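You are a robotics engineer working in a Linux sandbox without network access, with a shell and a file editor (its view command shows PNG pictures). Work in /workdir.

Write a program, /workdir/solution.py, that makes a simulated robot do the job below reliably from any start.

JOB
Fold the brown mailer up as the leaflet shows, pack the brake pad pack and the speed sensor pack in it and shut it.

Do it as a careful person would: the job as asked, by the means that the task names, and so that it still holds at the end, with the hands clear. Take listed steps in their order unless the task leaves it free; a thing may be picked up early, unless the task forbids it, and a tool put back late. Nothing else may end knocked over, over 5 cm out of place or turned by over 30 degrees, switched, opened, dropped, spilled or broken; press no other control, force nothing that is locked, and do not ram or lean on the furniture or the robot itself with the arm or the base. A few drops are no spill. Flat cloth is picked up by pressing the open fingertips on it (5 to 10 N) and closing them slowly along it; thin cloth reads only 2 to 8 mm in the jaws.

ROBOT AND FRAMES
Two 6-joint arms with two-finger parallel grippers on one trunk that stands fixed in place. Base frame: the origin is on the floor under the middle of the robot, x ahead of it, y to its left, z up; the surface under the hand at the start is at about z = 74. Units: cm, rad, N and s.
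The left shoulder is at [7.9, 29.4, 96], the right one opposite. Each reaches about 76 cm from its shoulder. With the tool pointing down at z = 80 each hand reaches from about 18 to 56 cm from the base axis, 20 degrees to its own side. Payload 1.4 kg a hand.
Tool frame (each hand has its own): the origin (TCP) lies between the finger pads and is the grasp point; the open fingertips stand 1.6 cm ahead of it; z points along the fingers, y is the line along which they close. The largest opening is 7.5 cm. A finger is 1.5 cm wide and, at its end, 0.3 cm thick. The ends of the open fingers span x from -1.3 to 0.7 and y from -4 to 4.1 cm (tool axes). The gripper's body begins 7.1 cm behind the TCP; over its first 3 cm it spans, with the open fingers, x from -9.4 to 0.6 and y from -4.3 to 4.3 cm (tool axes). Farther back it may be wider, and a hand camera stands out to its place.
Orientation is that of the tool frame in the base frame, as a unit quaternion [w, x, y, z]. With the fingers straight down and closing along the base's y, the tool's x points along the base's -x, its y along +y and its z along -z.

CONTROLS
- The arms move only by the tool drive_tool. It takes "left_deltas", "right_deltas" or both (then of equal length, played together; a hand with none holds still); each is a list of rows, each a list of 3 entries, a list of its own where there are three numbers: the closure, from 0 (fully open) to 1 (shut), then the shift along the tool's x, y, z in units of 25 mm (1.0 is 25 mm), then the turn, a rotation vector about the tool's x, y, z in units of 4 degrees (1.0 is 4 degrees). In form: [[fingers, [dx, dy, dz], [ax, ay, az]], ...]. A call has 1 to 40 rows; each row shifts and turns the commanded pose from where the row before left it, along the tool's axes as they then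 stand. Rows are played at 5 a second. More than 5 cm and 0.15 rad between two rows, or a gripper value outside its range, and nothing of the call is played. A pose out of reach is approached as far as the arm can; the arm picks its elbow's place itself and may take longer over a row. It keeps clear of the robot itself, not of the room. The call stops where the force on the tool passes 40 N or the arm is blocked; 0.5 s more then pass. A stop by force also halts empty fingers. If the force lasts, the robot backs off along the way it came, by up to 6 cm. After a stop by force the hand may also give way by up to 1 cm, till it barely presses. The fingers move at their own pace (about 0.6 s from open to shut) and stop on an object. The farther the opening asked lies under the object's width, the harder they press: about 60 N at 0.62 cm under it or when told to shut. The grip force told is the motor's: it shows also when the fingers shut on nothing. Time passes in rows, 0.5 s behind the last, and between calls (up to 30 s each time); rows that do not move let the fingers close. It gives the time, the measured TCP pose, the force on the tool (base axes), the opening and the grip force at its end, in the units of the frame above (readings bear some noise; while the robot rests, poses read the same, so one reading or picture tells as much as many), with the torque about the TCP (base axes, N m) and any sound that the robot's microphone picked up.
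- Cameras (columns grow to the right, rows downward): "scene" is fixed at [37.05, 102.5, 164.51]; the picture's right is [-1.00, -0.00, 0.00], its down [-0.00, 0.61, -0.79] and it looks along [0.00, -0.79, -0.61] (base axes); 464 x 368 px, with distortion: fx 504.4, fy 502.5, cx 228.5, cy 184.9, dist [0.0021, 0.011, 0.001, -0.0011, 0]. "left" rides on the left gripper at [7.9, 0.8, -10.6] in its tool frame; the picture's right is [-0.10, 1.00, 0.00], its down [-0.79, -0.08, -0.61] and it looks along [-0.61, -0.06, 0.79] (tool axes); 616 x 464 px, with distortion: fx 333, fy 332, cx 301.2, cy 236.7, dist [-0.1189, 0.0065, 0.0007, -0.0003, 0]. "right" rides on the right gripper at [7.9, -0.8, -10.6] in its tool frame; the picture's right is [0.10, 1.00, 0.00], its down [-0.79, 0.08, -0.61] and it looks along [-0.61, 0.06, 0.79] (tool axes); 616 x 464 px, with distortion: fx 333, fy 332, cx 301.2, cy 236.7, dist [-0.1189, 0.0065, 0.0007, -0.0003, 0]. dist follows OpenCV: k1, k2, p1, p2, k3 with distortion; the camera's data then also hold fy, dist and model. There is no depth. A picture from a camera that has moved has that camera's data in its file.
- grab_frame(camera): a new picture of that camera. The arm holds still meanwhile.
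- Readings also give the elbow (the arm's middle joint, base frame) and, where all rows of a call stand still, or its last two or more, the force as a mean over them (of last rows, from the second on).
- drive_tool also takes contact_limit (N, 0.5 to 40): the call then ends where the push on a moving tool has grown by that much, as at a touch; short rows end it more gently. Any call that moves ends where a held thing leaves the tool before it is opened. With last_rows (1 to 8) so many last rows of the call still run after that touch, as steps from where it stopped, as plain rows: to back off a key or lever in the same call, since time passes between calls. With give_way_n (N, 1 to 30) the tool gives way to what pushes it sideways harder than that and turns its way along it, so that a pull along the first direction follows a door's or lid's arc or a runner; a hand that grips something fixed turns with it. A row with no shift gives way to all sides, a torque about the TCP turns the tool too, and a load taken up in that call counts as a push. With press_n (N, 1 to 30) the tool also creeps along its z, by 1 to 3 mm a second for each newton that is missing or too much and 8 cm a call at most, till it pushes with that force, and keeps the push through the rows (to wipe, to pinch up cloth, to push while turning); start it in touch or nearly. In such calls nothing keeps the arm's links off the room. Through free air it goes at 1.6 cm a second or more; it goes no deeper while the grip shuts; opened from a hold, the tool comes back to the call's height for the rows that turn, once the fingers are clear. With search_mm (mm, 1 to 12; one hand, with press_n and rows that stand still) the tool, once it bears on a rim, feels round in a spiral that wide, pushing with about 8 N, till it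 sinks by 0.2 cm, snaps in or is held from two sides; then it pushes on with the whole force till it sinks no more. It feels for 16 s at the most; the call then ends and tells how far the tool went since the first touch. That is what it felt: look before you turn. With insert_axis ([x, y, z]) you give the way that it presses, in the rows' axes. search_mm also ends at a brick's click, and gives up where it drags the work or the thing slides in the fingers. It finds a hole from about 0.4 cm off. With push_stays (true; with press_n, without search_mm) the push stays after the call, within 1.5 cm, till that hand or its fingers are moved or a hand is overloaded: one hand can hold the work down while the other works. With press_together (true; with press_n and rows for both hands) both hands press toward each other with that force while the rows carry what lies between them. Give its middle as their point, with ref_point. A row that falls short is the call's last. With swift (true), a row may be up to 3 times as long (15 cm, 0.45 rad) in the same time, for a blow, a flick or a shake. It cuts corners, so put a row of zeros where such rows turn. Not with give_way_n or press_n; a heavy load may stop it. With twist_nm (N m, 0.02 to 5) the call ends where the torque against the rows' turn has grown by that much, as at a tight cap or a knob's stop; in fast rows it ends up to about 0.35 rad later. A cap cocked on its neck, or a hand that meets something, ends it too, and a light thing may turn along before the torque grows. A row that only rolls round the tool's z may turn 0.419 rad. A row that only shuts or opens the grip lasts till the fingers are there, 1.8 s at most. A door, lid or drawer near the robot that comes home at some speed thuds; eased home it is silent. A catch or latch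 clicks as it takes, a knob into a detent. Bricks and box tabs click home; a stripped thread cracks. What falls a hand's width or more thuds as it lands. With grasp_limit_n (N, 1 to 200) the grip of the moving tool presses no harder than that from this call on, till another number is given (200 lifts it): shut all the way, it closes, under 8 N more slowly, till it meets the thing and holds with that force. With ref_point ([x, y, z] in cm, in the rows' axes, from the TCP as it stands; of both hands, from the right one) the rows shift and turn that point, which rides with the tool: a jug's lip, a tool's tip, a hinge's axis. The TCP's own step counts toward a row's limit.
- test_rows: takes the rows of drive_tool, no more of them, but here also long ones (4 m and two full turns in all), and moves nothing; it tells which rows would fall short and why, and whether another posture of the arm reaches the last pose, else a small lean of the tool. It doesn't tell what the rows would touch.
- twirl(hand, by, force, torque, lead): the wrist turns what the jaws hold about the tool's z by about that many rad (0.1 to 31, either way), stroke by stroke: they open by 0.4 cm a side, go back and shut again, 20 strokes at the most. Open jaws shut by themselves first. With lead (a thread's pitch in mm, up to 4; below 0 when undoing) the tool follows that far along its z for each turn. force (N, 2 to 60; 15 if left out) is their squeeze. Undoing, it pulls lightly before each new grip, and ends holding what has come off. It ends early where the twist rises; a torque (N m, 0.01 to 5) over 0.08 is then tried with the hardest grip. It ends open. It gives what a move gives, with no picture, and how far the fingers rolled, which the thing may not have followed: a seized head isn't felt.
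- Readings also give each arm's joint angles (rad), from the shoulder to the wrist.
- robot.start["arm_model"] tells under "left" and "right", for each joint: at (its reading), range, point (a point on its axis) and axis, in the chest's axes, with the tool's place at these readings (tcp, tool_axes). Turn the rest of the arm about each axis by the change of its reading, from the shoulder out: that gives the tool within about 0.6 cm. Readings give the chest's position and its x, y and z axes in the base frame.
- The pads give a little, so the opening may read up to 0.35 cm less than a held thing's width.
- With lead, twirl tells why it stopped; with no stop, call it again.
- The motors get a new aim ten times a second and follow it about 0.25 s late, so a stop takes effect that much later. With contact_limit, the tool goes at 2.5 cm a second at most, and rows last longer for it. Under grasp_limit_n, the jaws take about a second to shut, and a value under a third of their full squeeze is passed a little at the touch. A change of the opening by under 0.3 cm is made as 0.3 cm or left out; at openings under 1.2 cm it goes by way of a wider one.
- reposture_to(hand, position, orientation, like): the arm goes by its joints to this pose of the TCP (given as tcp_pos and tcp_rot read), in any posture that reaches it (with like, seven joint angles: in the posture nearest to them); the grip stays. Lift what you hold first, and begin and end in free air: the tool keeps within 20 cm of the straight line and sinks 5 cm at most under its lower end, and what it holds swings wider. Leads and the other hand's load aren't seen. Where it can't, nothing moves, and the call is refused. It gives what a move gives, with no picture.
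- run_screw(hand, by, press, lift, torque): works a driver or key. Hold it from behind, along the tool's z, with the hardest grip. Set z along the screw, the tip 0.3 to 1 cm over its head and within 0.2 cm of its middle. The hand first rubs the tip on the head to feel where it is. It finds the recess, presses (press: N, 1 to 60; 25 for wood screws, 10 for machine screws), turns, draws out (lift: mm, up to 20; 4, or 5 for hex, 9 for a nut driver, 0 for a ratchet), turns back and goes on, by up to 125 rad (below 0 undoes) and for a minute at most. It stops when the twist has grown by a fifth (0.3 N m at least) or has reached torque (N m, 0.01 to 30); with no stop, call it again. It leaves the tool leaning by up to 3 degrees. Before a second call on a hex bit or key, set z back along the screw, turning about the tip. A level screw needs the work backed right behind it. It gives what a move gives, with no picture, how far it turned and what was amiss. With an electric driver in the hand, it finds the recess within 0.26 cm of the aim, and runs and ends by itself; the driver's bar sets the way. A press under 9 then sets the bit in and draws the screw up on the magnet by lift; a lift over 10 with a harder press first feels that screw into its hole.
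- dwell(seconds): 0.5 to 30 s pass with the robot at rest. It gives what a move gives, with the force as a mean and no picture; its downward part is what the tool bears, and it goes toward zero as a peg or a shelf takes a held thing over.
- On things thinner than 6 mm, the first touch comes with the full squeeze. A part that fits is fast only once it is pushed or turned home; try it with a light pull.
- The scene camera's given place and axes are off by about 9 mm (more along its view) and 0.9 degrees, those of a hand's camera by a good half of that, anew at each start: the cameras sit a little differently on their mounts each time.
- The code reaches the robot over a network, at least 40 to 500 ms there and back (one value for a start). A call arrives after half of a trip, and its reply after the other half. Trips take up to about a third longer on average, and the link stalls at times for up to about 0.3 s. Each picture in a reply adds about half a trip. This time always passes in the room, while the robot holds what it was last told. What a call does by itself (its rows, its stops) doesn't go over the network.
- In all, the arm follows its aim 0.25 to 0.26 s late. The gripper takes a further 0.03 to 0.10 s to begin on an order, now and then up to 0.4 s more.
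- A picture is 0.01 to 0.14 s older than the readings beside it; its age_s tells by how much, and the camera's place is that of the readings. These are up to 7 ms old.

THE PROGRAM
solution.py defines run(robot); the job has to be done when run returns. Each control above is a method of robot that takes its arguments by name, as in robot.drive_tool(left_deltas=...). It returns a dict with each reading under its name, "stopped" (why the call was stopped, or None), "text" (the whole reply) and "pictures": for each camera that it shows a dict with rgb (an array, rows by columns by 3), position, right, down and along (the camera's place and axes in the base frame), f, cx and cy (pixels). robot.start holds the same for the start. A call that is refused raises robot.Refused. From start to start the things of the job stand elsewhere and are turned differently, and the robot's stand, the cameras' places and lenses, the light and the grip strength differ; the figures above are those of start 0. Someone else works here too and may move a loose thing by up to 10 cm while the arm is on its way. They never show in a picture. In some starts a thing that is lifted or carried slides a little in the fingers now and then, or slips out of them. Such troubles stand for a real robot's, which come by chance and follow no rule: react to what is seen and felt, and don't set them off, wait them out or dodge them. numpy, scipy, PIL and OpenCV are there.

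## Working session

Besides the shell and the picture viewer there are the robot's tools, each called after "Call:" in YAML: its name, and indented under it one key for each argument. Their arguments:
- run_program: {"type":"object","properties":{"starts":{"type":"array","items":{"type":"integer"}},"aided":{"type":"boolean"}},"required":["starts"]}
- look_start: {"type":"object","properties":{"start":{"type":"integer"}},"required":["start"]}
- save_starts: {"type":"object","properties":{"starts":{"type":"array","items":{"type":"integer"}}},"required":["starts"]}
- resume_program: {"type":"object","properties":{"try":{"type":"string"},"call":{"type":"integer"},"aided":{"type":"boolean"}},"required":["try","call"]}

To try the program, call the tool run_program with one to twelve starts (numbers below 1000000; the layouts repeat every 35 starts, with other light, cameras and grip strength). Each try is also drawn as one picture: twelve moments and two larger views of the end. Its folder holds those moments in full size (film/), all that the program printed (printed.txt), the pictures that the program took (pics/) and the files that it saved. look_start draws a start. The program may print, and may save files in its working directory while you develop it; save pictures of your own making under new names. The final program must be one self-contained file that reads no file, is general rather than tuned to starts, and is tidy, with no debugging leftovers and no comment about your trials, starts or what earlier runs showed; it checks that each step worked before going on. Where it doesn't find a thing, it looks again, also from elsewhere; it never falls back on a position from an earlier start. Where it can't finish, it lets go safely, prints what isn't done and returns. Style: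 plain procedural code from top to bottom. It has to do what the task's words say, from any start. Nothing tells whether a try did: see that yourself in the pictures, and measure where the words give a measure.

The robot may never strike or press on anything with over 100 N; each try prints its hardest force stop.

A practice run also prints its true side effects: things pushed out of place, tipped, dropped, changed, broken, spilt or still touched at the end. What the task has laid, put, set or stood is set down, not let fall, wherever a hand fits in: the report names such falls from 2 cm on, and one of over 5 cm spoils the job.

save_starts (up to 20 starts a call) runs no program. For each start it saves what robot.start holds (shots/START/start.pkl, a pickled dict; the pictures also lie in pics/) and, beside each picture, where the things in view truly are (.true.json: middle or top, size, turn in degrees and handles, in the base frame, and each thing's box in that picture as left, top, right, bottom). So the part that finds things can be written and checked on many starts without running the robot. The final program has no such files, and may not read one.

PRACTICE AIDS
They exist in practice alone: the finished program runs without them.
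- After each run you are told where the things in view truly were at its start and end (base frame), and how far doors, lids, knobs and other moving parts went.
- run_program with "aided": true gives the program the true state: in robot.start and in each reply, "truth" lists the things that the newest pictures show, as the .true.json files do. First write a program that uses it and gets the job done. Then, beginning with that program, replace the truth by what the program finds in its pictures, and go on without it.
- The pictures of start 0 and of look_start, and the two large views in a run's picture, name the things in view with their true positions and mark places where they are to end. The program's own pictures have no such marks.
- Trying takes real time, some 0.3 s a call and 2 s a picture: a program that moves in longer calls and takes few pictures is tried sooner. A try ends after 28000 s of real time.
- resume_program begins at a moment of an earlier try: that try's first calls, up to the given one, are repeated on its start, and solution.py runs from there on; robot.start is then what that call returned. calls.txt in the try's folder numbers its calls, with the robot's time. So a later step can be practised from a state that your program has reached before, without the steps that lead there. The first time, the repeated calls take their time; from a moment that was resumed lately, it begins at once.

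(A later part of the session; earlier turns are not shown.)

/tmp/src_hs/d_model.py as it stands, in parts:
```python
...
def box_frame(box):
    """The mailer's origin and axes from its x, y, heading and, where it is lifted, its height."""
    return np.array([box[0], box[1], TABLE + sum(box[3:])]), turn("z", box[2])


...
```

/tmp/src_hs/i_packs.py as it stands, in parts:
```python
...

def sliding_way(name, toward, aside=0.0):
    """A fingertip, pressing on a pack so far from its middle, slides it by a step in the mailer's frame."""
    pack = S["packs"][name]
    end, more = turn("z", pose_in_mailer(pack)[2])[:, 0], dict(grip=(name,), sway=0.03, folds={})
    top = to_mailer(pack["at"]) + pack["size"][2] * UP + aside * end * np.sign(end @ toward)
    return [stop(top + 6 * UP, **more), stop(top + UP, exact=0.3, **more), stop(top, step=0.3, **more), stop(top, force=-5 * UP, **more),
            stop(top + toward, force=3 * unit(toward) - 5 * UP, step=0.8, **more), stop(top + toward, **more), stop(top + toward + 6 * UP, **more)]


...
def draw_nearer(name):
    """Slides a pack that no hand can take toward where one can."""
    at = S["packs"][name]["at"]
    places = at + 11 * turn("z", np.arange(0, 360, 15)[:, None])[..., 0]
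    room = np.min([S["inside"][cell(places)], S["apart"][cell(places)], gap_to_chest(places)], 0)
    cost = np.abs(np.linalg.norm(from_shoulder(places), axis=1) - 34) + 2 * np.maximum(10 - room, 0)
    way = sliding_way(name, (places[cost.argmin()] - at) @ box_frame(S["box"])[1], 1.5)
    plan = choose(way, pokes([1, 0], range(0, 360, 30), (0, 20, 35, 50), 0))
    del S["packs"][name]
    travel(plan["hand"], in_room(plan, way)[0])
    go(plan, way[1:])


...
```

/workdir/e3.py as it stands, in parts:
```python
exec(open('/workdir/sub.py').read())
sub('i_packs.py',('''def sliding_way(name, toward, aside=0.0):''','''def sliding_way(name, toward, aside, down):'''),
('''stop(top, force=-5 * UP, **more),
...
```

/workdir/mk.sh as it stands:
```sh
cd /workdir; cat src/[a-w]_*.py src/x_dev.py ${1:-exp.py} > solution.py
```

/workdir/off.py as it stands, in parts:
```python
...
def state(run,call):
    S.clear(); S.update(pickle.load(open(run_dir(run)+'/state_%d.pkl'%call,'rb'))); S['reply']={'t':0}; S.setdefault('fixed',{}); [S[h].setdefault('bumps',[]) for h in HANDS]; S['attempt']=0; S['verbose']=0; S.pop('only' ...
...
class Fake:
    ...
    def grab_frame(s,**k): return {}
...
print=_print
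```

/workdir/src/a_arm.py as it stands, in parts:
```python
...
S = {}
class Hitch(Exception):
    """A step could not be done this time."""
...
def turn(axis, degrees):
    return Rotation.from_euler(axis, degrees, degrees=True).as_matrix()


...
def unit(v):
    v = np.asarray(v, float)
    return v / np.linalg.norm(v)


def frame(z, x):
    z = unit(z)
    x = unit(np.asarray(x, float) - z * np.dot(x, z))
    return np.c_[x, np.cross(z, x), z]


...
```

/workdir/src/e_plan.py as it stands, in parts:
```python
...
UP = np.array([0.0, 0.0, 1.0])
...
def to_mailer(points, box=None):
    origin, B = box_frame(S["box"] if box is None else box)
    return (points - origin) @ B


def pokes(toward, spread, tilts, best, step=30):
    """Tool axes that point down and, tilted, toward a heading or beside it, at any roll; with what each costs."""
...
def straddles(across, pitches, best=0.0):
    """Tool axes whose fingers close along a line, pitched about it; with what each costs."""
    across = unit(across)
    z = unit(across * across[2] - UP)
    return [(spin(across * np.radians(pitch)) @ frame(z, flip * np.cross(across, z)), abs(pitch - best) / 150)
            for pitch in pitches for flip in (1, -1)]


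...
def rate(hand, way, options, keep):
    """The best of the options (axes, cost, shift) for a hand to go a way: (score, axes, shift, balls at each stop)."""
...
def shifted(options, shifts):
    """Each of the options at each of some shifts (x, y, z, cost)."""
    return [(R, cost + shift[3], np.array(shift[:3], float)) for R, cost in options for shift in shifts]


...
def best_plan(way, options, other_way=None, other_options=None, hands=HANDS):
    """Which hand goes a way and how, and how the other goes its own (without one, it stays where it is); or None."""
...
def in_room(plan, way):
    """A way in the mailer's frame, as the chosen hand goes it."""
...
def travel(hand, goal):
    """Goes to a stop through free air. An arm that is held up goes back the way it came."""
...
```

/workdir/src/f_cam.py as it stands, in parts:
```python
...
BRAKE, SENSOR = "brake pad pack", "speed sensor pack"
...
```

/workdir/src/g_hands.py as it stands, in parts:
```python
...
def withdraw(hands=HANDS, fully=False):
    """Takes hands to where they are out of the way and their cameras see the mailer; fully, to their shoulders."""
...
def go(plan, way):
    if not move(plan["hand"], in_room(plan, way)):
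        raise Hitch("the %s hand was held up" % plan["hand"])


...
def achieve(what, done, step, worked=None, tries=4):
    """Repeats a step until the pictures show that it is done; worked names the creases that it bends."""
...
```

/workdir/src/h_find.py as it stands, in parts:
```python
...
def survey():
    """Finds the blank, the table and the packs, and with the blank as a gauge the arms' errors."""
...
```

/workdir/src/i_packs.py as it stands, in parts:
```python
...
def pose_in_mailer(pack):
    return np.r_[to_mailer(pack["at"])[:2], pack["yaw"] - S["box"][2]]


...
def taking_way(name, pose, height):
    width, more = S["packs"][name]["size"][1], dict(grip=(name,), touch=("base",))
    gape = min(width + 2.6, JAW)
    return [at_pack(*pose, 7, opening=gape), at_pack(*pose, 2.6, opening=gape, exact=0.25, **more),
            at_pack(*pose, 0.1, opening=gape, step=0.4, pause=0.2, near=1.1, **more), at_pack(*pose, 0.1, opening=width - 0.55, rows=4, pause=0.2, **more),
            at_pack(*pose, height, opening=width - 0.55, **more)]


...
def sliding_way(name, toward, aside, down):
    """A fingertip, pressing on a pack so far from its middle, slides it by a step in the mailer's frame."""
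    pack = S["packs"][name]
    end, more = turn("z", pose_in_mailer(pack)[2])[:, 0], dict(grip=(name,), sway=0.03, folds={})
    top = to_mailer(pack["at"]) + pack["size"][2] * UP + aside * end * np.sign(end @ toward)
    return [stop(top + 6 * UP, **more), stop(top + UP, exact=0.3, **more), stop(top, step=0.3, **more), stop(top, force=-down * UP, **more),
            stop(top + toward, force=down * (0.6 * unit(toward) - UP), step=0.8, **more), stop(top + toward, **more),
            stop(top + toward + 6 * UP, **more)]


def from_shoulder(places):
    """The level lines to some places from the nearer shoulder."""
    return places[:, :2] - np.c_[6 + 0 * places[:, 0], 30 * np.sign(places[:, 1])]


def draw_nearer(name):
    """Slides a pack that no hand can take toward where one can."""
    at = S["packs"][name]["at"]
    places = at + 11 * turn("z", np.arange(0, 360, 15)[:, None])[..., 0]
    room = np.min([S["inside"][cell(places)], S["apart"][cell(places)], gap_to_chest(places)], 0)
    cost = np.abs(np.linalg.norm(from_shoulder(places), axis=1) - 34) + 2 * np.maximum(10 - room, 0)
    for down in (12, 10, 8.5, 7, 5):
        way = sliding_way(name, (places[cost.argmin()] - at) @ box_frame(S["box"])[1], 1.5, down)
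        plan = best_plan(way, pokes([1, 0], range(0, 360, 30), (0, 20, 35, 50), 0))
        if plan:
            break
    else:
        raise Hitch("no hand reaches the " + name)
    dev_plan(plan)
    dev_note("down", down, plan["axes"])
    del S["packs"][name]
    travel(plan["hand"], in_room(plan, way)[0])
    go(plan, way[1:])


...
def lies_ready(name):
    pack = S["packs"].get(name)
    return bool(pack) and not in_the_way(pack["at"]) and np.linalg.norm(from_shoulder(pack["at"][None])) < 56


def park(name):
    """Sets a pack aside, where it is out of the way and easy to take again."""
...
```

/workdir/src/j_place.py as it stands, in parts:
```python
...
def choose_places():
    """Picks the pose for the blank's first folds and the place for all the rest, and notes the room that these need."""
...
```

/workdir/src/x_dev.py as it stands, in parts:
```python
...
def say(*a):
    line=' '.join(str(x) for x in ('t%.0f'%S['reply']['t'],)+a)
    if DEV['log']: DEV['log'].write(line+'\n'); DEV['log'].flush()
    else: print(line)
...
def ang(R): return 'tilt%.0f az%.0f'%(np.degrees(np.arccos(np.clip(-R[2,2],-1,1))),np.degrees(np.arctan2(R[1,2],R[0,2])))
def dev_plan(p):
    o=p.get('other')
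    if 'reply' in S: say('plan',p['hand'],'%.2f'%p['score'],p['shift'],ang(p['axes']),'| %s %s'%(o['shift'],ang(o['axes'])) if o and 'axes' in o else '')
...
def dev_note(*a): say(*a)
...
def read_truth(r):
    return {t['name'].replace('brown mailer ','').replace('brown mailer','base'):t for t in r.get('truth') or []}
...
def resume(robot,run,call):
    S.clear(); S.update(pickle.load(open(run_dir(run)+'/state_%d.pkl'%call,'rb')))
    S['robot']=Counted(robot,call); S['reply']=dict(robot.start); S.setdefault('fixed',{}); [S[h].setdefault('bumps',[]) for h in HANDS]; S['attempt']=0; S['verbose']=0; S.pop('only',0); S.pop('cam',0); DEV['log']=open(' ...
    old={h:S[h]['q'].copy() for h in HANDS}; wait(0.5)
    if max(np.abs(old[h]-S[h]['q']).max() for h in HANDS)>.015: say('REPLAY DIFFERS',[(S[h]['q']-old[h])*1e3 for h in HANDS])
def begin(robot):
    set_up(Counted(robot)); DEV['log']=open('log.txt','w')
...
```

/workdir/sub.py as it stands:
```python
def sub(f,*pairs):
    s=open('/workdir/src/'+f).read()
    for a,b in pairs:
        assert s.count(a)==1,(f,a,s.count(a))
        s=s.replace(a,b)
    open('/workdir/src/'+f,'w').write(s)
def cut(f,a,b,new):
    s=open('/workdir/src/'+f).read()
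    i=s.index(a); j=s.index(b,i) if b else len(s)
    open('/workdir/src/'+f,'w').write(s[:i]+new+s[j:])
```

```bash
cd /workdir && cat runs/181_start3067/log.txt
```

```text
t54 plan right 1.00 [0. 0. 0.] tilt50 az90 
t54 axes z-comp [ 0.  -0.8 -0.6]
t68    before settle [-0.1 -0.1 -0. ]
t68 [-0.  40.7  2.6] r tip [-0.1 40.5  2.5] F [ -3.7 -12.1   3.9] op 0.0 38.6
t69 [-0.  40.7  1.6] r tip [-0.  40.9  2.1] F [ -5.1 -18.6   6. ] op 0.0 39.0
t71 [-0.  40.7  1.6] r tip [ 0.1 40.7  1.9] F [ -3.2 -11.8  12.5] op 0.0 38.5
t72 [-0.6 38.7  1.6] r tip [-0.8 38.3  1.5] F [ 3.6 13.   4.1] op 0.0 38.2
t73 [-0.6 38.7  1.6] r tip [-0.5 39.   2.1] F [ -5.2 -15.8   6. ] op 0.0 38.4
t75 [-0.6 38.7  7.6] r tip [-0.5 38.7  7.4] F [ 1.7  4.9 -4. ] op 0.0 38.7
t75 RESULT 7 None 50 [0. 0. 0.]
t75 none 5 (150, 180, 210, 0, 30, 330)
t75 none 6.5 (0, 15, 345, 180, 165, 195)
t75 plan right 1.00 [0. 0. 0.] tilt50 az60 
t75 axes z-comp [-0.   0.8 -0.6]
t86    before settle [ 0.1 -0.1 -0. ]
t86 [-0.  40.7  2.6] r tip [ 0.1 40.6  2.5] F [-2.4 -8.5  3.3] op 0.0 38.9
t87 [-0.  40.7  1.6] r tip [ 0.1 40.9  2.2] F [ -4.  -15.3   5.2] op 0.0 38.4
t89 STOP row 4 (right hand): the arm was blocked (hand on something outside) 
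t89   at right [ 75.5 -12.   76.2] [ 0.3 41.   2.2] q [ 0.2  1.4  0.7  0.1 -0.2 -1.7] F [3.1 0.9 0.8] want [ 0.   0.  -6.5] ommanded pose is now the measured one
t91 STOP row 4 (right hand): the arm was blocked (hand on something outside) 
t91   at right [ 75.6 -12.   76.3] [ 0.3 41.   2.3] q [ 0.2  1.4  0.7  0.1 -0.2 -1.7] F [ 6.2  1.7 -0.2] want [ 0.   0.  -6.5] ommanded pose is now the measured one
t94 STOP row 4 (right hand): the arm was blocked (hand on something outside) 
t94   at right [ 75.5 -12.   76.2] [ 0.2 41.   2.2] q [ 0.2  1.4  0.7  0.1 -0.2 -1.7] F [3.7 0.1 0.7] want [ 0.   0.  -6.5] ommanded pose is now the measured one
t94 [-0.  40.7  1.6] r tip [ 0.2 41.   2.2] F [1.8 3.3 0.7] op 0.0 38.5
t95 [-0.6 38.7  1.6] r tip [-0.7 38.9  1.8] F [ 3.9 14.3  1. ] op 0.0 38.5
t96 [-0.6 38.7  1.6] r tip [-0.5 39.2  2.2] F [ 2.5  6.4 -1.4] op 0.0 38.2
t98 [-0.6 38.7  7.6] r tip [-0.6 38.9  7.5] F [ 2.5  7.7 -4.8] op 0.0 38.8
t98 RESULT 6.5 None 50 [-0.1  0.   0. ]
```

```bash
cd /workdir && cat off.py | head -20; cat > t_far2.py <<'EOF'
exec(open('/workdir/off.py').read())
state('178_start3067',37)
S['packs'][BRAKE]['at'][:2]=[75.1,-11.9]
at=S['packs'][BRAKE]['at']; radial=unit(np.r_[from_shoulder(at[None])[0],0]); B=box_frame(S['box'])[1]
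for near in (0,1.5):
  for tilt in (25,30,35,40,45,50):
    way=sliding_way(BRAKE,-11*radial@B,0,5)
    way=[dict(s,tip=s['tip']-near*radial@B) for s in way]
    r=rate('right',way,pokes([1,0],range(0,360,15),(tilt,),0,15),999)
    print(near,tilt,len(r),[(ang(p['axes']),p['axes'][2].round(1).tolist(),round(p['score'],2)) for p in sorted(r,key=lambda p:-p['score'])[:3]])
pose=pose_in_mailer(S['packs'][BRAKE])
for half in (0,180):
  for skew in (-45,-30,-15,0,15,30,45):
    way=taking_way(BRAKE,pose+[0,0,half],2.8)
    r=rate('right',way,shifted([(turn('z',skew)@R,c) for R,c in straddles([1,0,0],range(-70,71,5))],[(0,-2,0,0)]),999)
    print(half,skew,len(r),[(ang(p['axes']),round(p['score'],2)) for p in r[:3]])
EOF
python3 t_far2.py
```

```text
import glob
exec(compile(''.join(open(f).read() for f in sorted(glob.glob('/workdir/src/[a-w]_*.py'))+['/workdir/src/x_dev.py']),'all','exec'))
def play(aims,**o):
    for h,s in aims.items():
        a=S[h]; a['aim'],a['asked']=s[-1]; a['opening']=a['asked']; a['q']=S[h].get('last',a['aim']); a['lag']=np.zeros(6)
    S['reply']['t']+=.2*max(len(s) for s in aims.values())+.7
    return True
_af=against_friction
def against_friction(hand,route):
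    S[hand]['last']=route[-1][0]; return _af(hand,route)
def settle(*a,**k): pass
def wait(s): pass
def mark(*a): pass
def look(hand): return {'hand':hand}
def developed(v): return v
def track(*a,**k): return True
def sight_pack(*a,**k): return {'miss':9}
def note_pack(name,views):
    S['packs'][name]=dict(S['true'][name]); return True
_cp=carry_pack
0 25 0 []
0 30 0 []
0 35 0 []
0 40 0 []
0 45 6 [('tilt45 az60', [0.2, 0.7, -0.7], np.float64(0.29)), ('tilt45 az75', [0.2, -0.7, -0.7], np.float64(0.15)), ('tilt45 az75', [0.2, 0.7, -0.7], np.float64(0.09))]
0 50 19 [('tilt50 az60', [-0.0, 0.8, -0.6], np.float64(1.0)), ('tilt50 az75', [0.2, -0.7, -0.6], np.float64(1.0)), ('tilt50 az90', [0.0, -0.8, -0.6], np.float64(1.0))]
1.5 25 0 []
1.5 30 0 []
1.5 35 0 []
1.5 40 3 [('tilt40 az60', [0.2, 0.6, -0.8], np.float64(0.23)), ('tilt40 az75', [0.3, 0.6, -0.8], np.float64(0.1)), ('tilt40 az75', [0.2, -0.6, -0.8], np.float64(0.02))]
1.5 45 16 [('tilt45 az60', [-0.0, 0.7, -0.7], np.float64(1.0)), ('tilt45 az75', [0.2, 0.7, -0.7], np.float64(1.0)), ('tilt45 az75', [0.2, -0.7, -0.7], np.float64(1.0))]
1.5 50 33 [('tilt50 az45', [-0.2, 0.7, -0.6], np.float64(1.0)), ('tilt50 az60', [-0.0, 0.8, -0.6], np.float64(1.0)), ('tilt50 az60', [-0.2, 0.7, -0.6], np.float64(1.0))]
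0 -45 0 []
0 -30 0 []
0 -15 0 []
0 0 0 []
0 15 0 []
0 30 0 []
0 45 0 []
180 -45 0 []
180 -30 0 []
180 -15 0 []
180 0 0 []
180 15 0 []
180 30 0 []
180 45 0 []
```

```bash
cd /workdir && cat > exp.py <<'EOF'
def where(): 
    T=read_truth(S['robot'].grab_frame(camera='scene')); t=T[BRAKE]; return np.array(t['centre']),t['yaw']
def run(robot):
    resume(robot,'178_start3067',37)
    S.update(verbose=2)
    for far,tilts,aside in ((-1.5,(40,),0),(3.2,(50,55,60),1.5),(3.2,(40,45,50,55,60),1.5),(0,(30,35),0)):
        c,yaw=where(); S['packs'][BRAKE]['at'][:2]=c[:2]
        at=S['packs'][BRAKE]['at']; toward=2.5*unit(np.r_[-from_shoulder(at[None])[0],0])@box_frame(S['box'])[1]
        way=sliding_way(BRAKE,toward,aside,5)
        way=[dict(s,tip=s['tip']-far*unit(toward)) for s in way]
        plan=best_plan(way,pokes([1,0],range(0,360,15),tilts,0,15))
        if not plan: say('none',far,tilts); continue
        dev_plan(plan); say('axes z-comp',plan['axes'][2])
        try:
            travel(plan['hand'],in_room(plan,way)[0]); go(plan,way[1:])
        except Hitch as e: say(e)
        c2,yaw2=where(); say('RESULT',far,tilts,c2-c,yaw2-yaw)
EOF
sh mk.sh
```

```text
(no output)
```

Call:
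resume_program:
  try: "178_start3067"
  call: 37
  aided: true

```text
start 3067: the program ran to its end; ended at 107 s after 41 calls; force stops 0; side effects: none; picture: runs/182_start3067/film.png
truly, at the start (base frame, cm): brown mailer middle [39.9, -32.3, 74.1], turned -60.0 degrees; brake pad pack middle [75.1, -11.9, 74.8], turned -99.0 degrees; brown mailer inside top [40.2, -32.1, 74.3], turned -60.0 degrees; speed sensor pack middle [21.6, -43.8, 74.8], turned -8.0 degrees; brown mailer front wall middle [32.5, -36.6, 74.1], turned to 0.0 degrees (shut 90.0, open 0.0); brown mailer left front ear middle [26.9, -26.6, 74.1], turned to -0.0 degrees (shut 90.0, open 0.0); brown mailer left outer wall middle [33.8, -21.7, 74.1], turned to -0.0 degrees (shut 90.0, open 0.0); brown mailer left wall top middle [32.1, -18.9, 74.1], turned to -0.0 degrees (shut 90.0, open 0.0); brown mailer right front ear middle [38.3, -46.5, 74.1], turned to -0.0 degrees (shut 90.0, open 0.0); brown mailer left inner wall middle [30.6, -16.2, 74.1], turned to -0.0 degrees (shut 90.0, open 0.0); brown mailer right outer wall middle [46.0, -43.0, 74.1], turned to -0.0 degrees (shut 90.0, open 0.0); brown mailer back wall middle [47.3, -28.1, 74.1], turned to -0.0 degrees (shut 90.0, open 0.0); brown mailer left back ear middle [41.4, -18.2, 74.1], turned to 0.0 degrees (shut 90.0, open 0.0); brown mailer right wall top middle [47.6, -45.8, 74.1], turned to 0.0 degrees (shut 90.0, open 0.0); brown mailer right back ear middle [52.9, -38.1, 74.1], turned to 0.0 degrees (shut 90.0, open 0.0); brown mailer right inner wall middle [49.2, -48.5, 74.1], turned to 0.0 degrees (shut 90.0, open 0.0)
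truly, at the end (base frame, cm): brown mailer middle [39.5, -32.6, 74.2], turned -60.0 degrees; brake pad pack middle [65.8, -14.3, 74.8], turned -98.0 degrees; brown mailer inside top [39.9, -32.4, 74.3], turned -60.0 degrees; speed sensor pack middle [21.6, -43.8, 74.8], turned -8.0 degrees; brown mailer tuck flap middle [61.1, -20.0, 74.2], turned to -0.0 degrees (shut 90.0, open 0.0); brown mailer lid middle [54.2, -24.0, 74.2], turned to -0.0 degrees (shut 90.0, open 0.0); brown mailer left lid wing middle [49.0, -15.1, 74.2], turned to 0.0 degrees (shut 90.0, open 0.0); brown mailer right lid wing middle [59.5, -32.9, 74.2], turned to 0.0 degrees (shut 90.0, open 0.0); brown mailer back wall middle [46.9, -28.3, 74.2], turned to 0.0 degrees (shut 90.0, open 0.0); brown mailer left back ear middle [41.0, -18.4, 74.2], turned to 0.0 degrees (shut 90.0, open 0.0); brown mailer right back ear middle [52.6, -38.2, 74.2], turned to -0.0 degrees (shut 90.0, open 0.0); brown mailer left outer wall middle [33.4, -22.0, 74.2], turned to 0.0 degrees (shut 90.0, open 0.0); brown mailer left wall top middle [31.7, -19.2, 74.2], turned to -0.0 degrees (shut 90.0, open 0.0); brown mailer left inner wall middle [30.1, -16.5, 74.2], turned to -0.0 degrees (shut 90.0, open 0.0); brown mailer right outer wall middle [45.7, -43.2, 74.2], turned to -0.0 degrees (shut 90.0, open 0.0); brown mailer right wall top middle [47.3, -46.0, 74.2], turned to 0.0 degrees (shut 90.0, open 0.0)
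truly, parts that move: brown mailer front wall turns from 90 (shut) to 0 (open) degrees: 0 at the start, 0 to 0 on the way, 0 at the end; brown mailer left front ear turns from 90 (shut) to 0 (open) degrees: -0 at the start, -0 to -0 on the way, -0 at the end; brown mailer left outer wall turns from 90 (shut) to 0 (open) degrees: -0 at the start, -0 to -0 on the way, 0 at the end; brown mailer left wall top turns from 90 (shut) to 0 (open) degrees: -0 at the start, -0 to -0 on the way, -0 at the end; brown mailer right front ear turns from 90 (shut) to 0 (open) degrees: -0 at the start, -0 to -0 on the way, -0 at the end; brown mailer left inner wall turns from 90 (shut) to 0 (open) degrees: -0 at the start, -0 to -0 on the way, -0 at the end; brown mailer right outer wall turns from 90 (shut) to 0 (open) degrees: -0 at the start, -0 to -0 on the way, -0 at the end; brown mailer back wall turns from 90 (shut) to 0 (open) degrees: -0 at the start, -0 to -0 on the way, 0 at the end
```

```bash
cd /workdir && cat runs/182_start3067/log.txt
```

```text
t54 plan right 0.23 [0. 0. 0.] tilt40 az60 
t54 axes z-comp [ 0.2  0.6 -0.8]
t60    before settle [-0.3 -0.2 -0.2]
t61 [-0.4 39.2  2.6] r tip [-0.3 39.3  2.6] F [-2.1 -2.2  3.5] op 0.0 38.4
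t62 [-0.4 39.2  1.6] r tip [-0.3 39.5  2.2] F [ -3.3 -12.9   5.5] op 0.0 38.7
t64 [-0.4 39.2  1.6] r tip [-0.2 39.4  2. ] F [ -4.1 -16.   10.9] op 0.0 38.3
t66 [-1.1 36.8  1.6] r tip [-1.  36.7  1.9] F [ 5.3 14.   2.1] op 0.0 38.3
t67 [-1.1 36.8  1.6] r tip [-0.9 37.   2.1] F [ -4.5 -15.5   6. ] op 0.0 38.5
t69 [-1.1 36.8  7.6] r tip [-1.  36.8  7.6] F [-0.  -0.7 -5. ] op 0.0 38.8
t69 RESULT -1.5 (40,) [-2.4 -0.5  0. ] 0.0
t69 plan right 1.00 [0. 0. 0.] tilt60 az45 
t69 axes z-comp [-0.   0.9 -0.5]
t73    before settle [ 0.2 -0.4 -0.3]
t76 [ 1.2 40.4  2.6] r tip [ 1.2 40.4  2.4] F [ 2.8  9.1 -5.3] op 0.0 38.6
t77 [ 1.2 40.4  1.6] r tip [ 1.3 40.6  2. ] F [ -3.5 -16.2   6.5] op 0.0 38.4
t79 [ 1.2 40.4  1.6] r tip [ 1.1 40.7  1.9] F [ -2.2 -14.8   9.9] op 0.0 37.9
t80 [ 0.5 38.   1.6] r tip [ 0.6 38.   1.8] F [ 3.6 14.2 -0.9] op 0.0 38.3
t82 [ 0.5 38.   1.6] r tip [ 0.7 38.1  2. ] F [ -2.3 -11.4   6.7] op 0.0 38.8
t83 [ 0.5 38.   7.6] r tip [ 0.6 38.4  8.1] F [ 4.1 14.  -5.5] op 0.0 38.6
t83 RESULT 3.2 (50, 55, 60) [-2.4 -0.8  0. ] 0.0
t83 plan right 1.00 [0. 0. 0.] tilt50 az45 
t83 axes z-comp [-0.2  0.7 -0.6]
t88    before settle [-0.1 -0.1 -0.2]
t88 [ 0.7 38.   2.6] r tip [ 0.6 37.8  2.3] F [-2.3 -9.3  3.5] op 0.0 38.5
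t89 [ 0.7 38.   1.6] r tip [ 0.7 38.1  2. ] F [ -3.6 -14.1   6.7] op 0.0 38.7
t90 [ 0.7 38.   1.6] r tip [ 0.9 38.   1.8] F [ -3.  -10.4   9.2] op 0.0 38.3
t92 [-0.  35.5  1.6] r tip [ 0.1 35.5  1.7] F [ 3.8 13.7  1.7] op 0.0 38.3
t93 [-0.  35.5  1.6] r tip [ 0.1 35.7  2. ] F [-0.2  0.9  1.9] op 0.0 38.0
t94 [-0.  35.5  7.6] r tip [-0.  35.6  7.3] F [ 0.8 -0.8 -5.6] op 0.0 38.6
t94 RESULT 3.2 (40, 45, 50, 55, 60) [-2.4 -0.6  0. ] 0.0
t94 plan right 1.00 [0. 0. 0.] tilt35 az45 
t94 axes z-comp [-0.3  0.5 -0.8]
t99    before settle [ 0.2 -0.2  0. ]
t99 [-2.  33.5  2.6] r tip [-1.8 33.3  2.6] F [-0.3  0.5  4. ] op 0.0 37.8
t101 [-2.  33.5  1.6] r tip [-1.9 33.7  2.3] F [-1.7 -4.6  5.3] op 0.0 39.0
t102 [-2.  33.5  1.6] r tip [-1.8 33.6  2.1] F [-1.7 -7.   9.9] op 0.0 38.5
t104 [-2.7 31.1  1.6] r tip [-2.8 31.1  2.1] F [ 3.9 14.9  2.6] op 0.0 38.3
t105 [-2.7 31.1  1.6] r tip [-2.4 31.4  2.3] F [ -3.4 -10.6   5.2] op 0.0 38.9
t107 [-2.7 31.1  7.6] r tip [-2.6 31.2  7.6] F [ 0.6 -1.2 -5.9] op 0.0 37.9
t107 RESULT 0 (30, 35) [-2.1 -0.5  0. ] 1.0
```

```bash
cd /workdir && cp old/src_177/i_packs.py src/i_packs.py && cat > e4.py <<'EOF'
exec(open('/workdir/sub.py').read())
sub('i_packs.py',('''def sliding_way(name, toward, aside=0.0):
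    """A fingertip, pressing on a pack so far from its middle, slides it by a step in the mailer's frame."""
    pack = S["packs"][name]
    end, more = turn("z", pose_in_mailer(pack)[2])[:, 0], dict(grip=(name,), sway=0.03, folds={})
    top = to_mailer(pack["at"]) + pack["size"][2] * UP + aside * end * np.sign(end @ toward)
''','''def sliding_way(name, toward, ahead):
    """A fingertip, pressing on a pack so far ahead of its middle, slides it by a step in the mailer's frame."""
    pack, more = S["packs"][name], dict(grip=(name,), sway=0.03, folds={})
    top = to_mailer(pack["at"]) + pack["size"][2] * UP + ahead * unit(toward)
'''),
('''    at = S["packs"][name]["at"]
    places = at + 11''','''    pack = S["packs"][name]
    places = pack["at"] + 11'''),
('''    way = sliding_way(name, (places[cost.argmin()] - at) @ box_frame(S["box"])[1], 1.5)
    plan = best_plan(way, pokes([1, 0], range(0, 360, 30), (0, 20, 35, 50), 0))
    if not plan:
        raise Hitch("no hand reaches the " + name)
''','''    toward = places[cost.argmin()] - pack["at"]
    edge = 0.5 / np.abs(unit(toward) @ turn("z", pack["yaw"]) / pack["size"]).max()
    # A finger that leans far has little hold on the top, so it hooks the far edge if it can.
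    for ahead, tilts in ((0, (0, 20, 35)), (edge - 1.2, (30, 40)), *[(beyond - edge, (50, 60)) for beyond in (-0.7, 0.3, 1.3, 2.3)]):
        way = sliding_way(name, toward @ box_frame(S["box"])[1], ahead)
        plan = best_plan(way, pokes([1, 0], range(0, 360, 15), tilts, 0))
        if plan:
            break
    else:
        raise Hitch("no hand reaches the " + name)
    dev_note("ahead", ahead)
    dev_plan(plan)
'''))
EOF
python3 e4.py && diff src/i_packs.py old/src_177/i_packs.py; cat > exp.py <<'EOF'
def run(robot):
    begin(robot)
    survey(); choose_places(); withdraw()
    S.update(verbose=1)
    try: achieve("set aside", lambda: lies_ready(BRAKE), lambda: park(BRAKE), tries=7)
    except Hitch as e: print(e)
EOF
sh mk.sh; cat final.py
```

```text
92,95c92,96
< def sliding_way(name, toward, ahead):
<     """A fingertip, pressing on a pack so far ahead of its middle, slides it by a step in the mailer's frame."""
<     pack, more = S["packs"][name], dict(grip=(name,), sway=0.03, folds={})
<     top = to_mailer(pack["at"]) + pack["size"][2] * UP + ahead * unit(toward)
---
> def sliding_way(name, toward, aside=0.0):
>     """A fingertip, pressing on a pack so far from its middle, slides it by a step in the mailer's frame."""
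>     pack = S["packs"][name]
>     end, more = turn("z", pose_in_mailer(pack)[2])[:, 0], dict(grip=(name,), sway=0.03, folds={})
>     top = to_mailer(pack["at"]) + pack["size"][2] * UP + aside * end * np.sign(end @ toward)
107,108c108,109
<     pack = S["packs"][name]
<     places = pack["at"] + 11 * turn("z", np.arange(0, 360, 15)[:, None])[..., 0]
---
>     at = S["packs"][name]["at"]
>     places = at + 11 * turn("z", np.arange(0, 360, 15)[:, None])[..., 0]
111,119c112,114
<     toward = places[cost.argmin()] - pack["at"]
<     edge = 0.5 / np.abs(unit(toward) @ turn("z", pack["yaw"]) / pack["size"]).max()
<     # A finger that leans far has little hold on the top, so it hooks the far edge if it can.
<     for ahead, tilts in ((0, (0, 20, 35)), (edge - 1.2, (30, 40)), *[(beyond - edge, (50, 60)) for beyond in (-0.7, 0.3, 1.3, 2.3)]):
<         way = sliding_way(name, toward @ box_frame(S["box"])[1], ahead)
<         plan = best_plan(way, pokes([1, 0], range(0, 360, 15), tilts, 0))
<         if plan:
<             break
<     else:
---
>     way = sliding_way(name, (places[cost.argmin()] - at) @ box_frame(S["box"])[1], 1.5)
>     plan = best_plan(way, pokes([1, 0], range(0, 360, 30), (0, 20, 35, 50), 0))
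>     if not plan:
121,122d115
<     dev_note("ahead", ahead)
<     dev_plan(plan)
import glob,re,subprocess
s=''.join(open(f).read() for f in sorted(glob.glob('/workdir/src/[a-w]_*.py')))
s=s.replace(" or S.get('verbose',0)>1","")
s=re.sub(r'(?m)^ *dev_\w+\(.*\)\n','',s)
s=re.sub(r'\n{4,}','\n\n\n',s)
assert 'dev_' not in s and 'verbose' not in s
compile(s,'solution.py','exec')
open('/workdir/solution.py','w').write(s)
open('/workdir/old/final_last.py','w').write(s)
print(len(s.split('\n')),'lines')
```

Call:
run_program:
  starts: [3067,92,2017,127]
  aided: true

```text
start 3067: the program ran to its end; ended at 131 s after 76 calls; force stops 0; side effects: none; picture: runs/183_start3067/film.png
truly, at the start (base frame, cm): brown mailer middle [39.9, -32.3, 74.1], turned -60.0 degrees; brake pad pack middle [75.1, -11.9, 74.8], turned -99.0 degrees; brown mailer inside top [40.2, -32.1, 74.3], turned -60.0 degrees; speed sensor pack middle [21.6, -43.8, 74.8], turned -8.0 degrees; brown mailer front wall middle [32.5, -36.6, 74.1], turned to 0.0 degrees (shut 90.0, open 0.0); brown mailer left front ear middle [26.9, -26.6, 74.1], turned to -0.0 degrees (shut 90.0, open 0.0); brown mailer left outer wall middle [33.8, -21.7, 74.1], turned to -0.0 degrees (shut 90.0, open 0.0); brown mailer left wall top middle [32.1, -18.9, 74.1], turned to -0.0 degrees (shut 90.0, open 0.0); brown mailer right front ear middle [38.3, -46.5, 74.1], turned to -0.0 degrees (shut 90.0, open 0.0); brown mailer left inner wall middle [30.6, -16.2, 74.1], turned to -0.0 degrees (shut 90.0, open 0.0); brown mailer right outer wall middle [46.0, -43.0, 74.1], turned to -0.0 degrees (shut 90.0, open 0.0); brown mailer back wall middle [47.3, -28.1, 74.1], turned to -0.0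 degrees (shut 90.0, open 0.0); brown mailer left back ear middle [41.4, -18.2, 74.1], turned to 0.0 degrees (shut 90.0, open 0.0); brown mailer right wall top middle [47.6, -45.8, 74.1], turned to 0.0 degrees (shut 90.0, open 0.0); brown mailer right back ear middle [52.9, -38.1, 74.1], turned to 0.0 degrees (shut 90.0, open 0.0); brown mailer right inner wall middle [49.2, -48.5, 74.1], turned to 0.0 degrees (shut 90.0, open 0.0)
truly, at the end (base frame, cm): brown mailer middle [30.7, -39.4, 74.2], turned -51.0 degrees; brake pad pack middle [25.0, -60.2, 74.8], turned -57.0 degrees; brown mailer inside top [31.0, -39.1, 74.3], turned -51.0 degrees; speed sensor pack middle [18.1, -46.6, 74.8], turned -29.0 degrees; brown mailer lid middle [43.9, -28.7, 74.2], turned to 0.0 degrees (shut 90.0, open 0.0); brown mailer back wall middle [37.4, -34.0, 74.1], turned to 0.0 degrees (shut 90.0, open 0.0); brown mailer left lid wing middle [37.4, -20.6, 74.2], turned to 0.0 degrees (shut 90.0, open 0.0); brown mailer left back ear middle [30.0, -25.2, 74.2], turned to 0.0 degrees (shut 90.0, open 0.0); brown mailer tuck flap middle [50.1, -23.6, 74.2], turned to -0.0 degrees (shut 90.0, open 0.0); brown mailer right lid wing middle [50.5, -36.6, 74.2], turned to 0.0 degrees (shut 90.0, open 0.0); brown mailer left outer wall middle [23.0, -29.9, 74.2], turned to -0.0 degrees (shut 90.0, open 0.0); brown mailer right back ear middle [44.5, -43.0, 74.2], turned to 0.0 degrees (shut 90.0, open 0.0); brown mailer left wall top middle [20.9, -27.4, 74.2], turned to -0.0 degrees (shut 90.0, open 0.0); brown mailer left inner wall middle [18.9, -24.9, 74.2], turned to -0.0 degrees (shut 90.0, open 0.0); brown mailer right outer wall middle [38.5, -48.9, 74.2], turned to -0.0 degrees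 (shut 90.0, open 0.0); brown mailer front wall middle [24.1, -44.8, 74.2], turned to 0.0 degrees (shut 90.0, open 0.0)
truly, parts that move: brown mailer front wall turns from 90 (shut) to 0 (open) degrees: 0 at the start, 0 to 0 on the way, 0 at the end; brown mailer left front ear turns from 90 (shut) to 0 (open) degrees: -0 at the start, -0 to -0 on the way, 0 at the end; brown mailer left outer wall turns from 90 (shut) to 0 (open) degrees: -0 at the start, -0 to -0 on the way, -0 at the end; brown mailer left wall top turns from 90 (shut) to 0 (open) degrees: -0 at the start, -0 to -0 on the way, -0 at the end; brown mailer right front ear turns from 90 (shut) to 0 (open) degrees: -0 at the start, -0 to -0 on the way, 0 at the end; brown mailer left inner wall turns from 90 (shut) to 0 (open) degrees: -0 at the start, -0 to -0 on the way, -0 at the end; brown mailer right outer wall turns from 90 (shut) to 0 (open) degrees: -0 at the start, -0 to -0 on the way, -0 at the end; brown mailer back wall turns from 90 (shut) to 0 (open) degrees: -0 at the start, -0 to -0 on the way, 0 at the end

start 92: the program ran to its end; ended at 134 s after 95 calls; force stops 0; side effects: none; picture: runs/183_start92/film.png
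truly, at the start (base frame, cm): brown mailer middle [39.9, -32.4, 74.1], turned -60.0 degrees; brake pad pack middle [75.1, -11.9, 74.8], turned -99.0 degrees; brown mailer inside top [40.2, -32.2, 74.3], turned -60.0 degrees; speed sensor pack middle [21.6, -43.8, 74.8], turned -8.0 degrees; brown mailer front wall middle [32.5, -36.6, 74.1], turned to 0.0 degrees (shut 90.0, open 0.0); brown mailer right front ear middle [38.3, -46.5, 74.1], turned to -0.0 degrees (shut 90.0, open 0.0); brown mailer right outer wall middle [46.0, -43.0, 74.1], turned to -0.0 degrees (shut 90.0, open 0.0); brown mailer left front ear middle [26.8, -26.6, 74.1], turned to -0.0 degrees (shut 90.0, open 0.0); brown mailer right wall top middle [47.6, -45.8, 74.1], turned to 0.0 degrees (shut 90.0, open 0.0); brown mailer right inner wall middle [49.2, -48.5, 74.1], turned to 0.0 degrees (shut 90.0, open 0.0); brown mailer left outer wall middle [33.8, -21.7, 74.1], turned to -0.0 degrees (shut 90.0, open 0.0); brown mailer back wall middle [47.3, -28.1, 74.1], turned to -0.0 degrees (shut 90.0, open 0.0); brown mailer right back ear middle [52.9, -38.1, 74.1], turned to 0.0 degrees (shut 90.0, open 0.0); brown mailer left wall top middle [32.1, -18.9, 74.1], turned to -0.0 degrees (shut 90.0, open 0.0); brown mailer left inner wall middle [30.5, -16.2, 74.1], turned to -0.0 degrees (shut 90.0, open 0.0); brown mailer left back ear middle [41.4, -18.2, 74.1], turned to 0.0 degrees (shut 90.0, open 0.0)
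truly, at the end (base frame, cm): brown mailer middle [30.7, -39.4, 74.2], turned -51.0 degrees; brake pad pack middle [24.8, -60.1, 74.8], turned -58.0 degrees; brown mailer inside top [31.0, -39.1, 74.3], turned -51.0 degrees; speed sensor pack middle [18.1, -46.6, 74.8], turned -29.0 degrees; brown mailer lid middle [43.9, -28.8, 74.2], turned to 0.0 degrees (shut 90.0, open 0.0); brown mailer back wall middle [37.4, -34.0, 74.2], turned to -0.0 degrees (shut 90.0, open 0.0); brown mailer left lid wing middle [37.5, -20.7, 74.2], turned to 0.0 degrees (shut 90.0, open 0.0); brown mailer left back ear middle [30.1, -25.2, 74.2], turned to 0.0 degrees (shut 90.0, open 0.0); brown mailer tuck flap middle [50.2, -23.7, 74.2], turned to -0.0 degrees (shut 90.0, open 0.0); brown mailer right lid wing middle [50.5, -36.8, 74.2], turned to 0.0 degrees (shut 90.0, open 0.0); brown mailer left outer wall middle [23.0, -29.8, 74.2], turned to -0.0 degrees (shut 90.0, open 0.0); brown mailer right back ear middle [44.5, -43.1, 74.2], turned to 0.0 degrees (shut 90.0, open 0.0); brown mailer left wall top middle [21.0, -27.3, 74.1], turned to -0.0 degrees (shut 90.0, open 0.0); brown mailer left inner wall middle [19.0, -24.8, 74.1], turned to -0.0 degrees (shut 90.0, open 0.0); brown mailer right outer wall middle [38.4, -48.9, 74.1], turned to -0.0 degrees (shut 90.0, open 0.0); brown mailer front wall middle [24.1, -44.7, 74.2], turned to 0.0 degrees (shut 90.0, open 0.0)
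truly, parts that move: brown mailer front wall turns from 90 (shut) to 0 (open) degrees: 0 at the start, 0 to 0 on the way, 0 at the end; brown mailer right front ear turns from 90 (shut) to 0 (open) degrees: -0 at the start, -0 to -0 on the way, 0 at the end; brown mailer right outer wall turns from 90 (shut) to 0 (open) degrees: -0 at the start, -0 to -0 on the way, -0 at the end; brown mailer left front ear turns from 90 (shut) to 0 (open) degrees: -0 at the start, -0 to -0 on the way, 0 at the end; brown mailer right wall top turns from 90 (shut) to 0 (open) degrees: 0 at the start, 0 to 0 on the way, 0 at the end; brown mailer right inner wall turns from 90 (shut) to 0 (open) degrees: 0 at the start, 0 to 0 on the way, 0 at the end; brown mailer left outer wall turns from 90 (shut) to 0 (open) degrees: -0 at the start, -0 to -0 on the way, -0 at the end; brown mailer back wall turns from 90 (shut) to 0 (open) degrees: -0 at the start, -0 to -0 on the way, -0 at the end

start 2017: the program ran to its end; ended at 117 s after 71 calls; force stops 0; side effects: none; picture: runs/183_start2017/film.png
truly, at the start (base frame, cm): brown mailer middle [39.9, -32.3, 74.1], turned -60.0 degrees; brake pad pack middle [75.1, -11.9, 74.8], turned -99.0 degrees; brown mailer inside top [40.2, -32.1, 74.3], turned -60.0 degrees; speed sensor pack middle [21.6, -43.8, 74.8], turned -8.0 degrees; brown mailer left front ear middle [26.9, -26.6, 74.1], turned to -0.0 degrees (shut 90.0, open 0.0); brown mailer front wall middle [32.5, -36.6, 74.1], turned to 0.0 degrees (shut 90.0, open 0.0); brown mailer left outer wall middle [33.8, -21.7, 74.1], turned to -0.0 degrees (shut 90.0, open 0.0); brown mailer left wall top middle [32.1, -18.9, 74.1], turned to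 -0.0 degrees (shut 90.0, open 0.0); brown mailer left inner wall middle [30.6, -16.2, 74.1], turned to -0.0 degrees (shut 90.0, open 0.0); brown mailer left back ear middle [41.4, -18.2, 74.1], turned to 0.0 degrees (shut 90.0, open 0.0); brown mailer back wall middle [47.3, -28.1, 74.1], turned to -0.0 degrees (shut 90.0, open 0.0); brown mailer right front ear middle [38.3, -46.5, 74.1], turned to -0.0 degrees (shut 90.0, open 0.0); brown mailer right outer wall middle [46.0, -43.0, 74.1], turned to -0.0 degrees (shut 90.0, open 0.0); brown mailer right wall top middle [47.6, -45.8, 74.1], turned to 0.0 degrees (shut 90.0, open 0.0); brown mailer left lid wing middle [49.5, -14.9, 74.1], turned to 0.0 degrees (shut 90.0, open 0.0); brown mailer right back ear middle [52.9, -38.1, 74.1], turned to 0.0 degrees (shut 90.0, open 0.0)
truly, at the end (base frame, cm): brown mailer middle [30.8, -39.4, 74.2], turned -51.0 degrees; brake pad pack middle [24.7, -60.1, 74.8], turned -58.0 degrees; brown mailer inside top [31.1, -39.2, 74.3], turned -51.0 degrees; speed sensor pack middle [18.2, -46.6, 74.8], turned -31.0 degrees; brown mailer lid middle [43.9, -28.8, 74.2], turned to 0.0 degrees (shut 90.0, open 0.0); brown mailer back wall middle [37.4, -34.0, 74.2], turned to 0.0 degrees (shut 90.0, open 0.0); brown mailer left lid wing middle [37.5, -20.7, 74.2], turned to 0.0 degrees (shut 90.0, open 0.0); brown mailer left back ear middle [30.1, -25.2, 74.2], turned to 0.0 degrees (shut 90.0, open 0.0); brown mailer tuck flap middle [50.2, -23.7, 74.2], turned to -0.0 degrees (shut 90.0, open 0.0); brown mailer right lid wing middle [50.5, -36.7, 74.2], turned to 0.0 degrees (shut 90.0, open 0.0); brown mailer left outer wall middle [23.1, -29.9, 74.2], turned to -0.0 degrees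 (shut 90.0, open 0.0); brown mailer right back ear middle [44.6, -43.0, 74.2], turned to 0.0 degrees (shut 90.0, open 0.0); brown mailer left wall top middle [21.0, -27.4, 74.1], turned to -0.0 degrees (shut 90.0, open 0.0); brown mailer left inner wall middle [19.0, -25.0, 74.1], turned to -0.0 degrees (shut 90.0, open 0.0); brown mailer right outer wall middle [38.5, -49.0, 74.2], turned to 0.0 degrees (shut 90.0, open 0.0); brown mailer front wall middle [24.2, -44.8, 74.2], turned to -0.0 degrees (shut 90.0, open 0.0)
truly, parts that move: brown mailer left front ear turns from 90 (shut) to 0 (open) degrees: -0 at the start, -0 to -0 on the way, 0 at the end; brown mailer front wall turns from 90 (shut) to 0 (open) degrees: 0 at the start, 0 to 0 on the way, -0 at the end; brown mailer left outer wall turns from 90 (shut) to 0 (open) degrees: -0 at the start, -0 to -0 on the way, -0 at the end; brown mailer left wall top turns from 90 (shut) to 0 (open) degrees: -0 at the start, -0 to -0 on the way, -0 at the end; brown mailer left inner wall turns from 90 (shut) to 0 (open) degrees: -0 at the start, -0 to -0 on the way, -0 at the end; brown mailer left back ear turns from 90 (shut) to 0 (open) degrees: 0 at the start, 0 to 0 on the way, 0 at the end; brown mailer back wall turns from 90 (shut) to 0 (open) degrees: -0 at the start, -0 to -0 on the way, 0 at the end; brown mailer right front ear turns from 90 (shut) to 0 (open) degrees: -0 at the start, -0 to -0 on the way, 0 at the end

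start 127: the program ran to its end; ended at 137 s after 92 calls; force stops 0; side effects: none; picture: runs/183_start127/film.png
truly, at the start (base frame, cm): brown mailer middle [39.9, -32.4, 74.1], turned -60.0 degrees; brake pad pack middle [75.1, -11.9, 74.8], turned -99.0 degrees; brown mailer inside top [40.2, -32.2, 74.3], turned -60.0 degrees; speed sensor pack middle [21.6, -43.8, 74.8], turned -8.0 degrees; brown mailer front wall middle [32.5, -36.6, 74.1], turned to 0.0 degrees (shut 90.0, open 0.0); brown mailer right front ear middle [38.3, -46.5, 74.1], turned to -0.0 degrees (shut 90.0, open 0.0); brown mailer left front ear middle [26.8, -26.6, 74.1], turned to -0.0 degrees (shut 90.0, open 0.0); brown mailer right outer wall middle [46.0, -43.0, 74.1], turned to -0.0 degrees (shut 90.0, open 0.0); brown mailer left outer wall middle [33.8, -21.7, 74.1], turned to -0.0 degrees (shut 90.0, open 0.0); brown mailer right wall top middle [47.6, -45.8, 74.1], turned to 0.0 degrees (shut 90.0, open 0.0); brown mailer left wall top middle [32.1, -18.9, 74.1], turned to -0.0 degrees (shut 90.0, open 0.0); brown mailer right inner wall middle [49.2, -48.5, 74.1], turned to 0.0 degrees (shut 90.0, open 0.0); brown mailer back wall middle [47.3, -28.1, 74.1], turned to -0.0 degrees (shut 90.0, open 0.0); brown mailer left inner wall middle [30.5, -16.2, 74.1], turned to -0.0 degrees (shut 90.0, open 0.0); brown mailer right back ear middle [52.9, -38.1, 74.1], turned to 0.0 degrees (shut 90.0, open 0.0); brown mailer left back ear middle [41.4, -18.2, 74.1], turned to 0.0 degrees (shut 90.0, open 0.0)
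truly, at the end (base frame, cm): brown mailer middle [30.4, -39.7, 74.2], turned -50.0 degrees; brake pad pack middle [24.8, -60.1, 74.8], turned -58.0 degrees; brown mailer inside top [30.7, -39.4, 74.3], turned -50.0 degrees; speed sensor pack middle [17.8, -46.9, 74.8], turned -33.0 degrees; brown mailer lid middle [43.4, -28.9, 74.2], turned to 0.1 degrees (shut 90.0, open 0.0); brown mailer back wall middle [37.0, -34.2, 74.1], turned to 0.0 degrees (shut 90.0, open 0.0); brown mailer left lid wing middle [36.9, -20.9, 74.2], turned to 0.0 degrees (shut 90.0, open 0.0); brown mailer left back ear middle [29.5, -25.5, 74.2], turned to 0.0 degrees (shut 90.0, open 0.0); brown mailer tuck flap middle [49.6, -23.7, 74.2], turned to -0.0 degrees (shut 90.0, open 0.0); brown mailer right lid wing middle [50.1, -36.7, 74.2], turned to 0.0 degrees (shut 90.0, open 0.0); brown mailer left outer wall middle [22.5, -30.3, 74.2], turned to -0.0 degrees (shut 90.0, open 0.0); brown mailer right back ear middle [44.2, -43.1, 74.2], turned to 0.0 degrees (shut 90.0, open 0.0); brown mailer left wall top middle [20.5, -27.8, 74.2], turned to -0.0 degrees (shut 90.0, open 0.0); brown mailer left inner wall middle [18.4, -25.3, 74.2], turned to -0.0 degrees (shut 90.0, open 0.0); brown mailer right outer wall middle [38.2, -49.1, 74.2], turned to 0.0 degrees (shut 90.0, open 0.0); brown mailer front wall middle [23.8, -45.1, 74.2], turned to 0.0 degrees (shut 90.0, open 0.0)
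truly, parts that move: brown mailer front wall turns from 90 (shut) to 0 (open) degrees: 0 at the start, 0 to 0 on the way, 0 at the end; brown mailer right front ear turns from 90 (shut) to 0 (open) degrees: -0 at the start, -0 to -0 on the way, 0 at the end; brown mailer left front ear turns from 90 (shut) to 0 (open) degrees: -0 at the start, -0 to -0 on the way, 0 at the end; brown mailer right outer wall turns from 90 (shut) to 0 (open) degrees: -0 at the start, -0 to -0 on the way, 0 at the end; brown mailer left outer wall turns from 90 (shut) to 0 (open) degrees: -0 at the start, -0 to -0 on the way, -0 at the end; brown mailer right wall top turns from 90 (shut) to 0 (open) degrees: 0 at the start, 0 to 0 on the way, 0 at the end; brown mailer left wall top turns from 90 (shut) to 0 (open) degrees: -0 at the start, -0 to -0 on the way, -0 at the end; brown mailer right inner wall turns from 90 (shut) to 0 (open) degrees: 0 at the start, 0 to 0 on the way, 0 at the end
```

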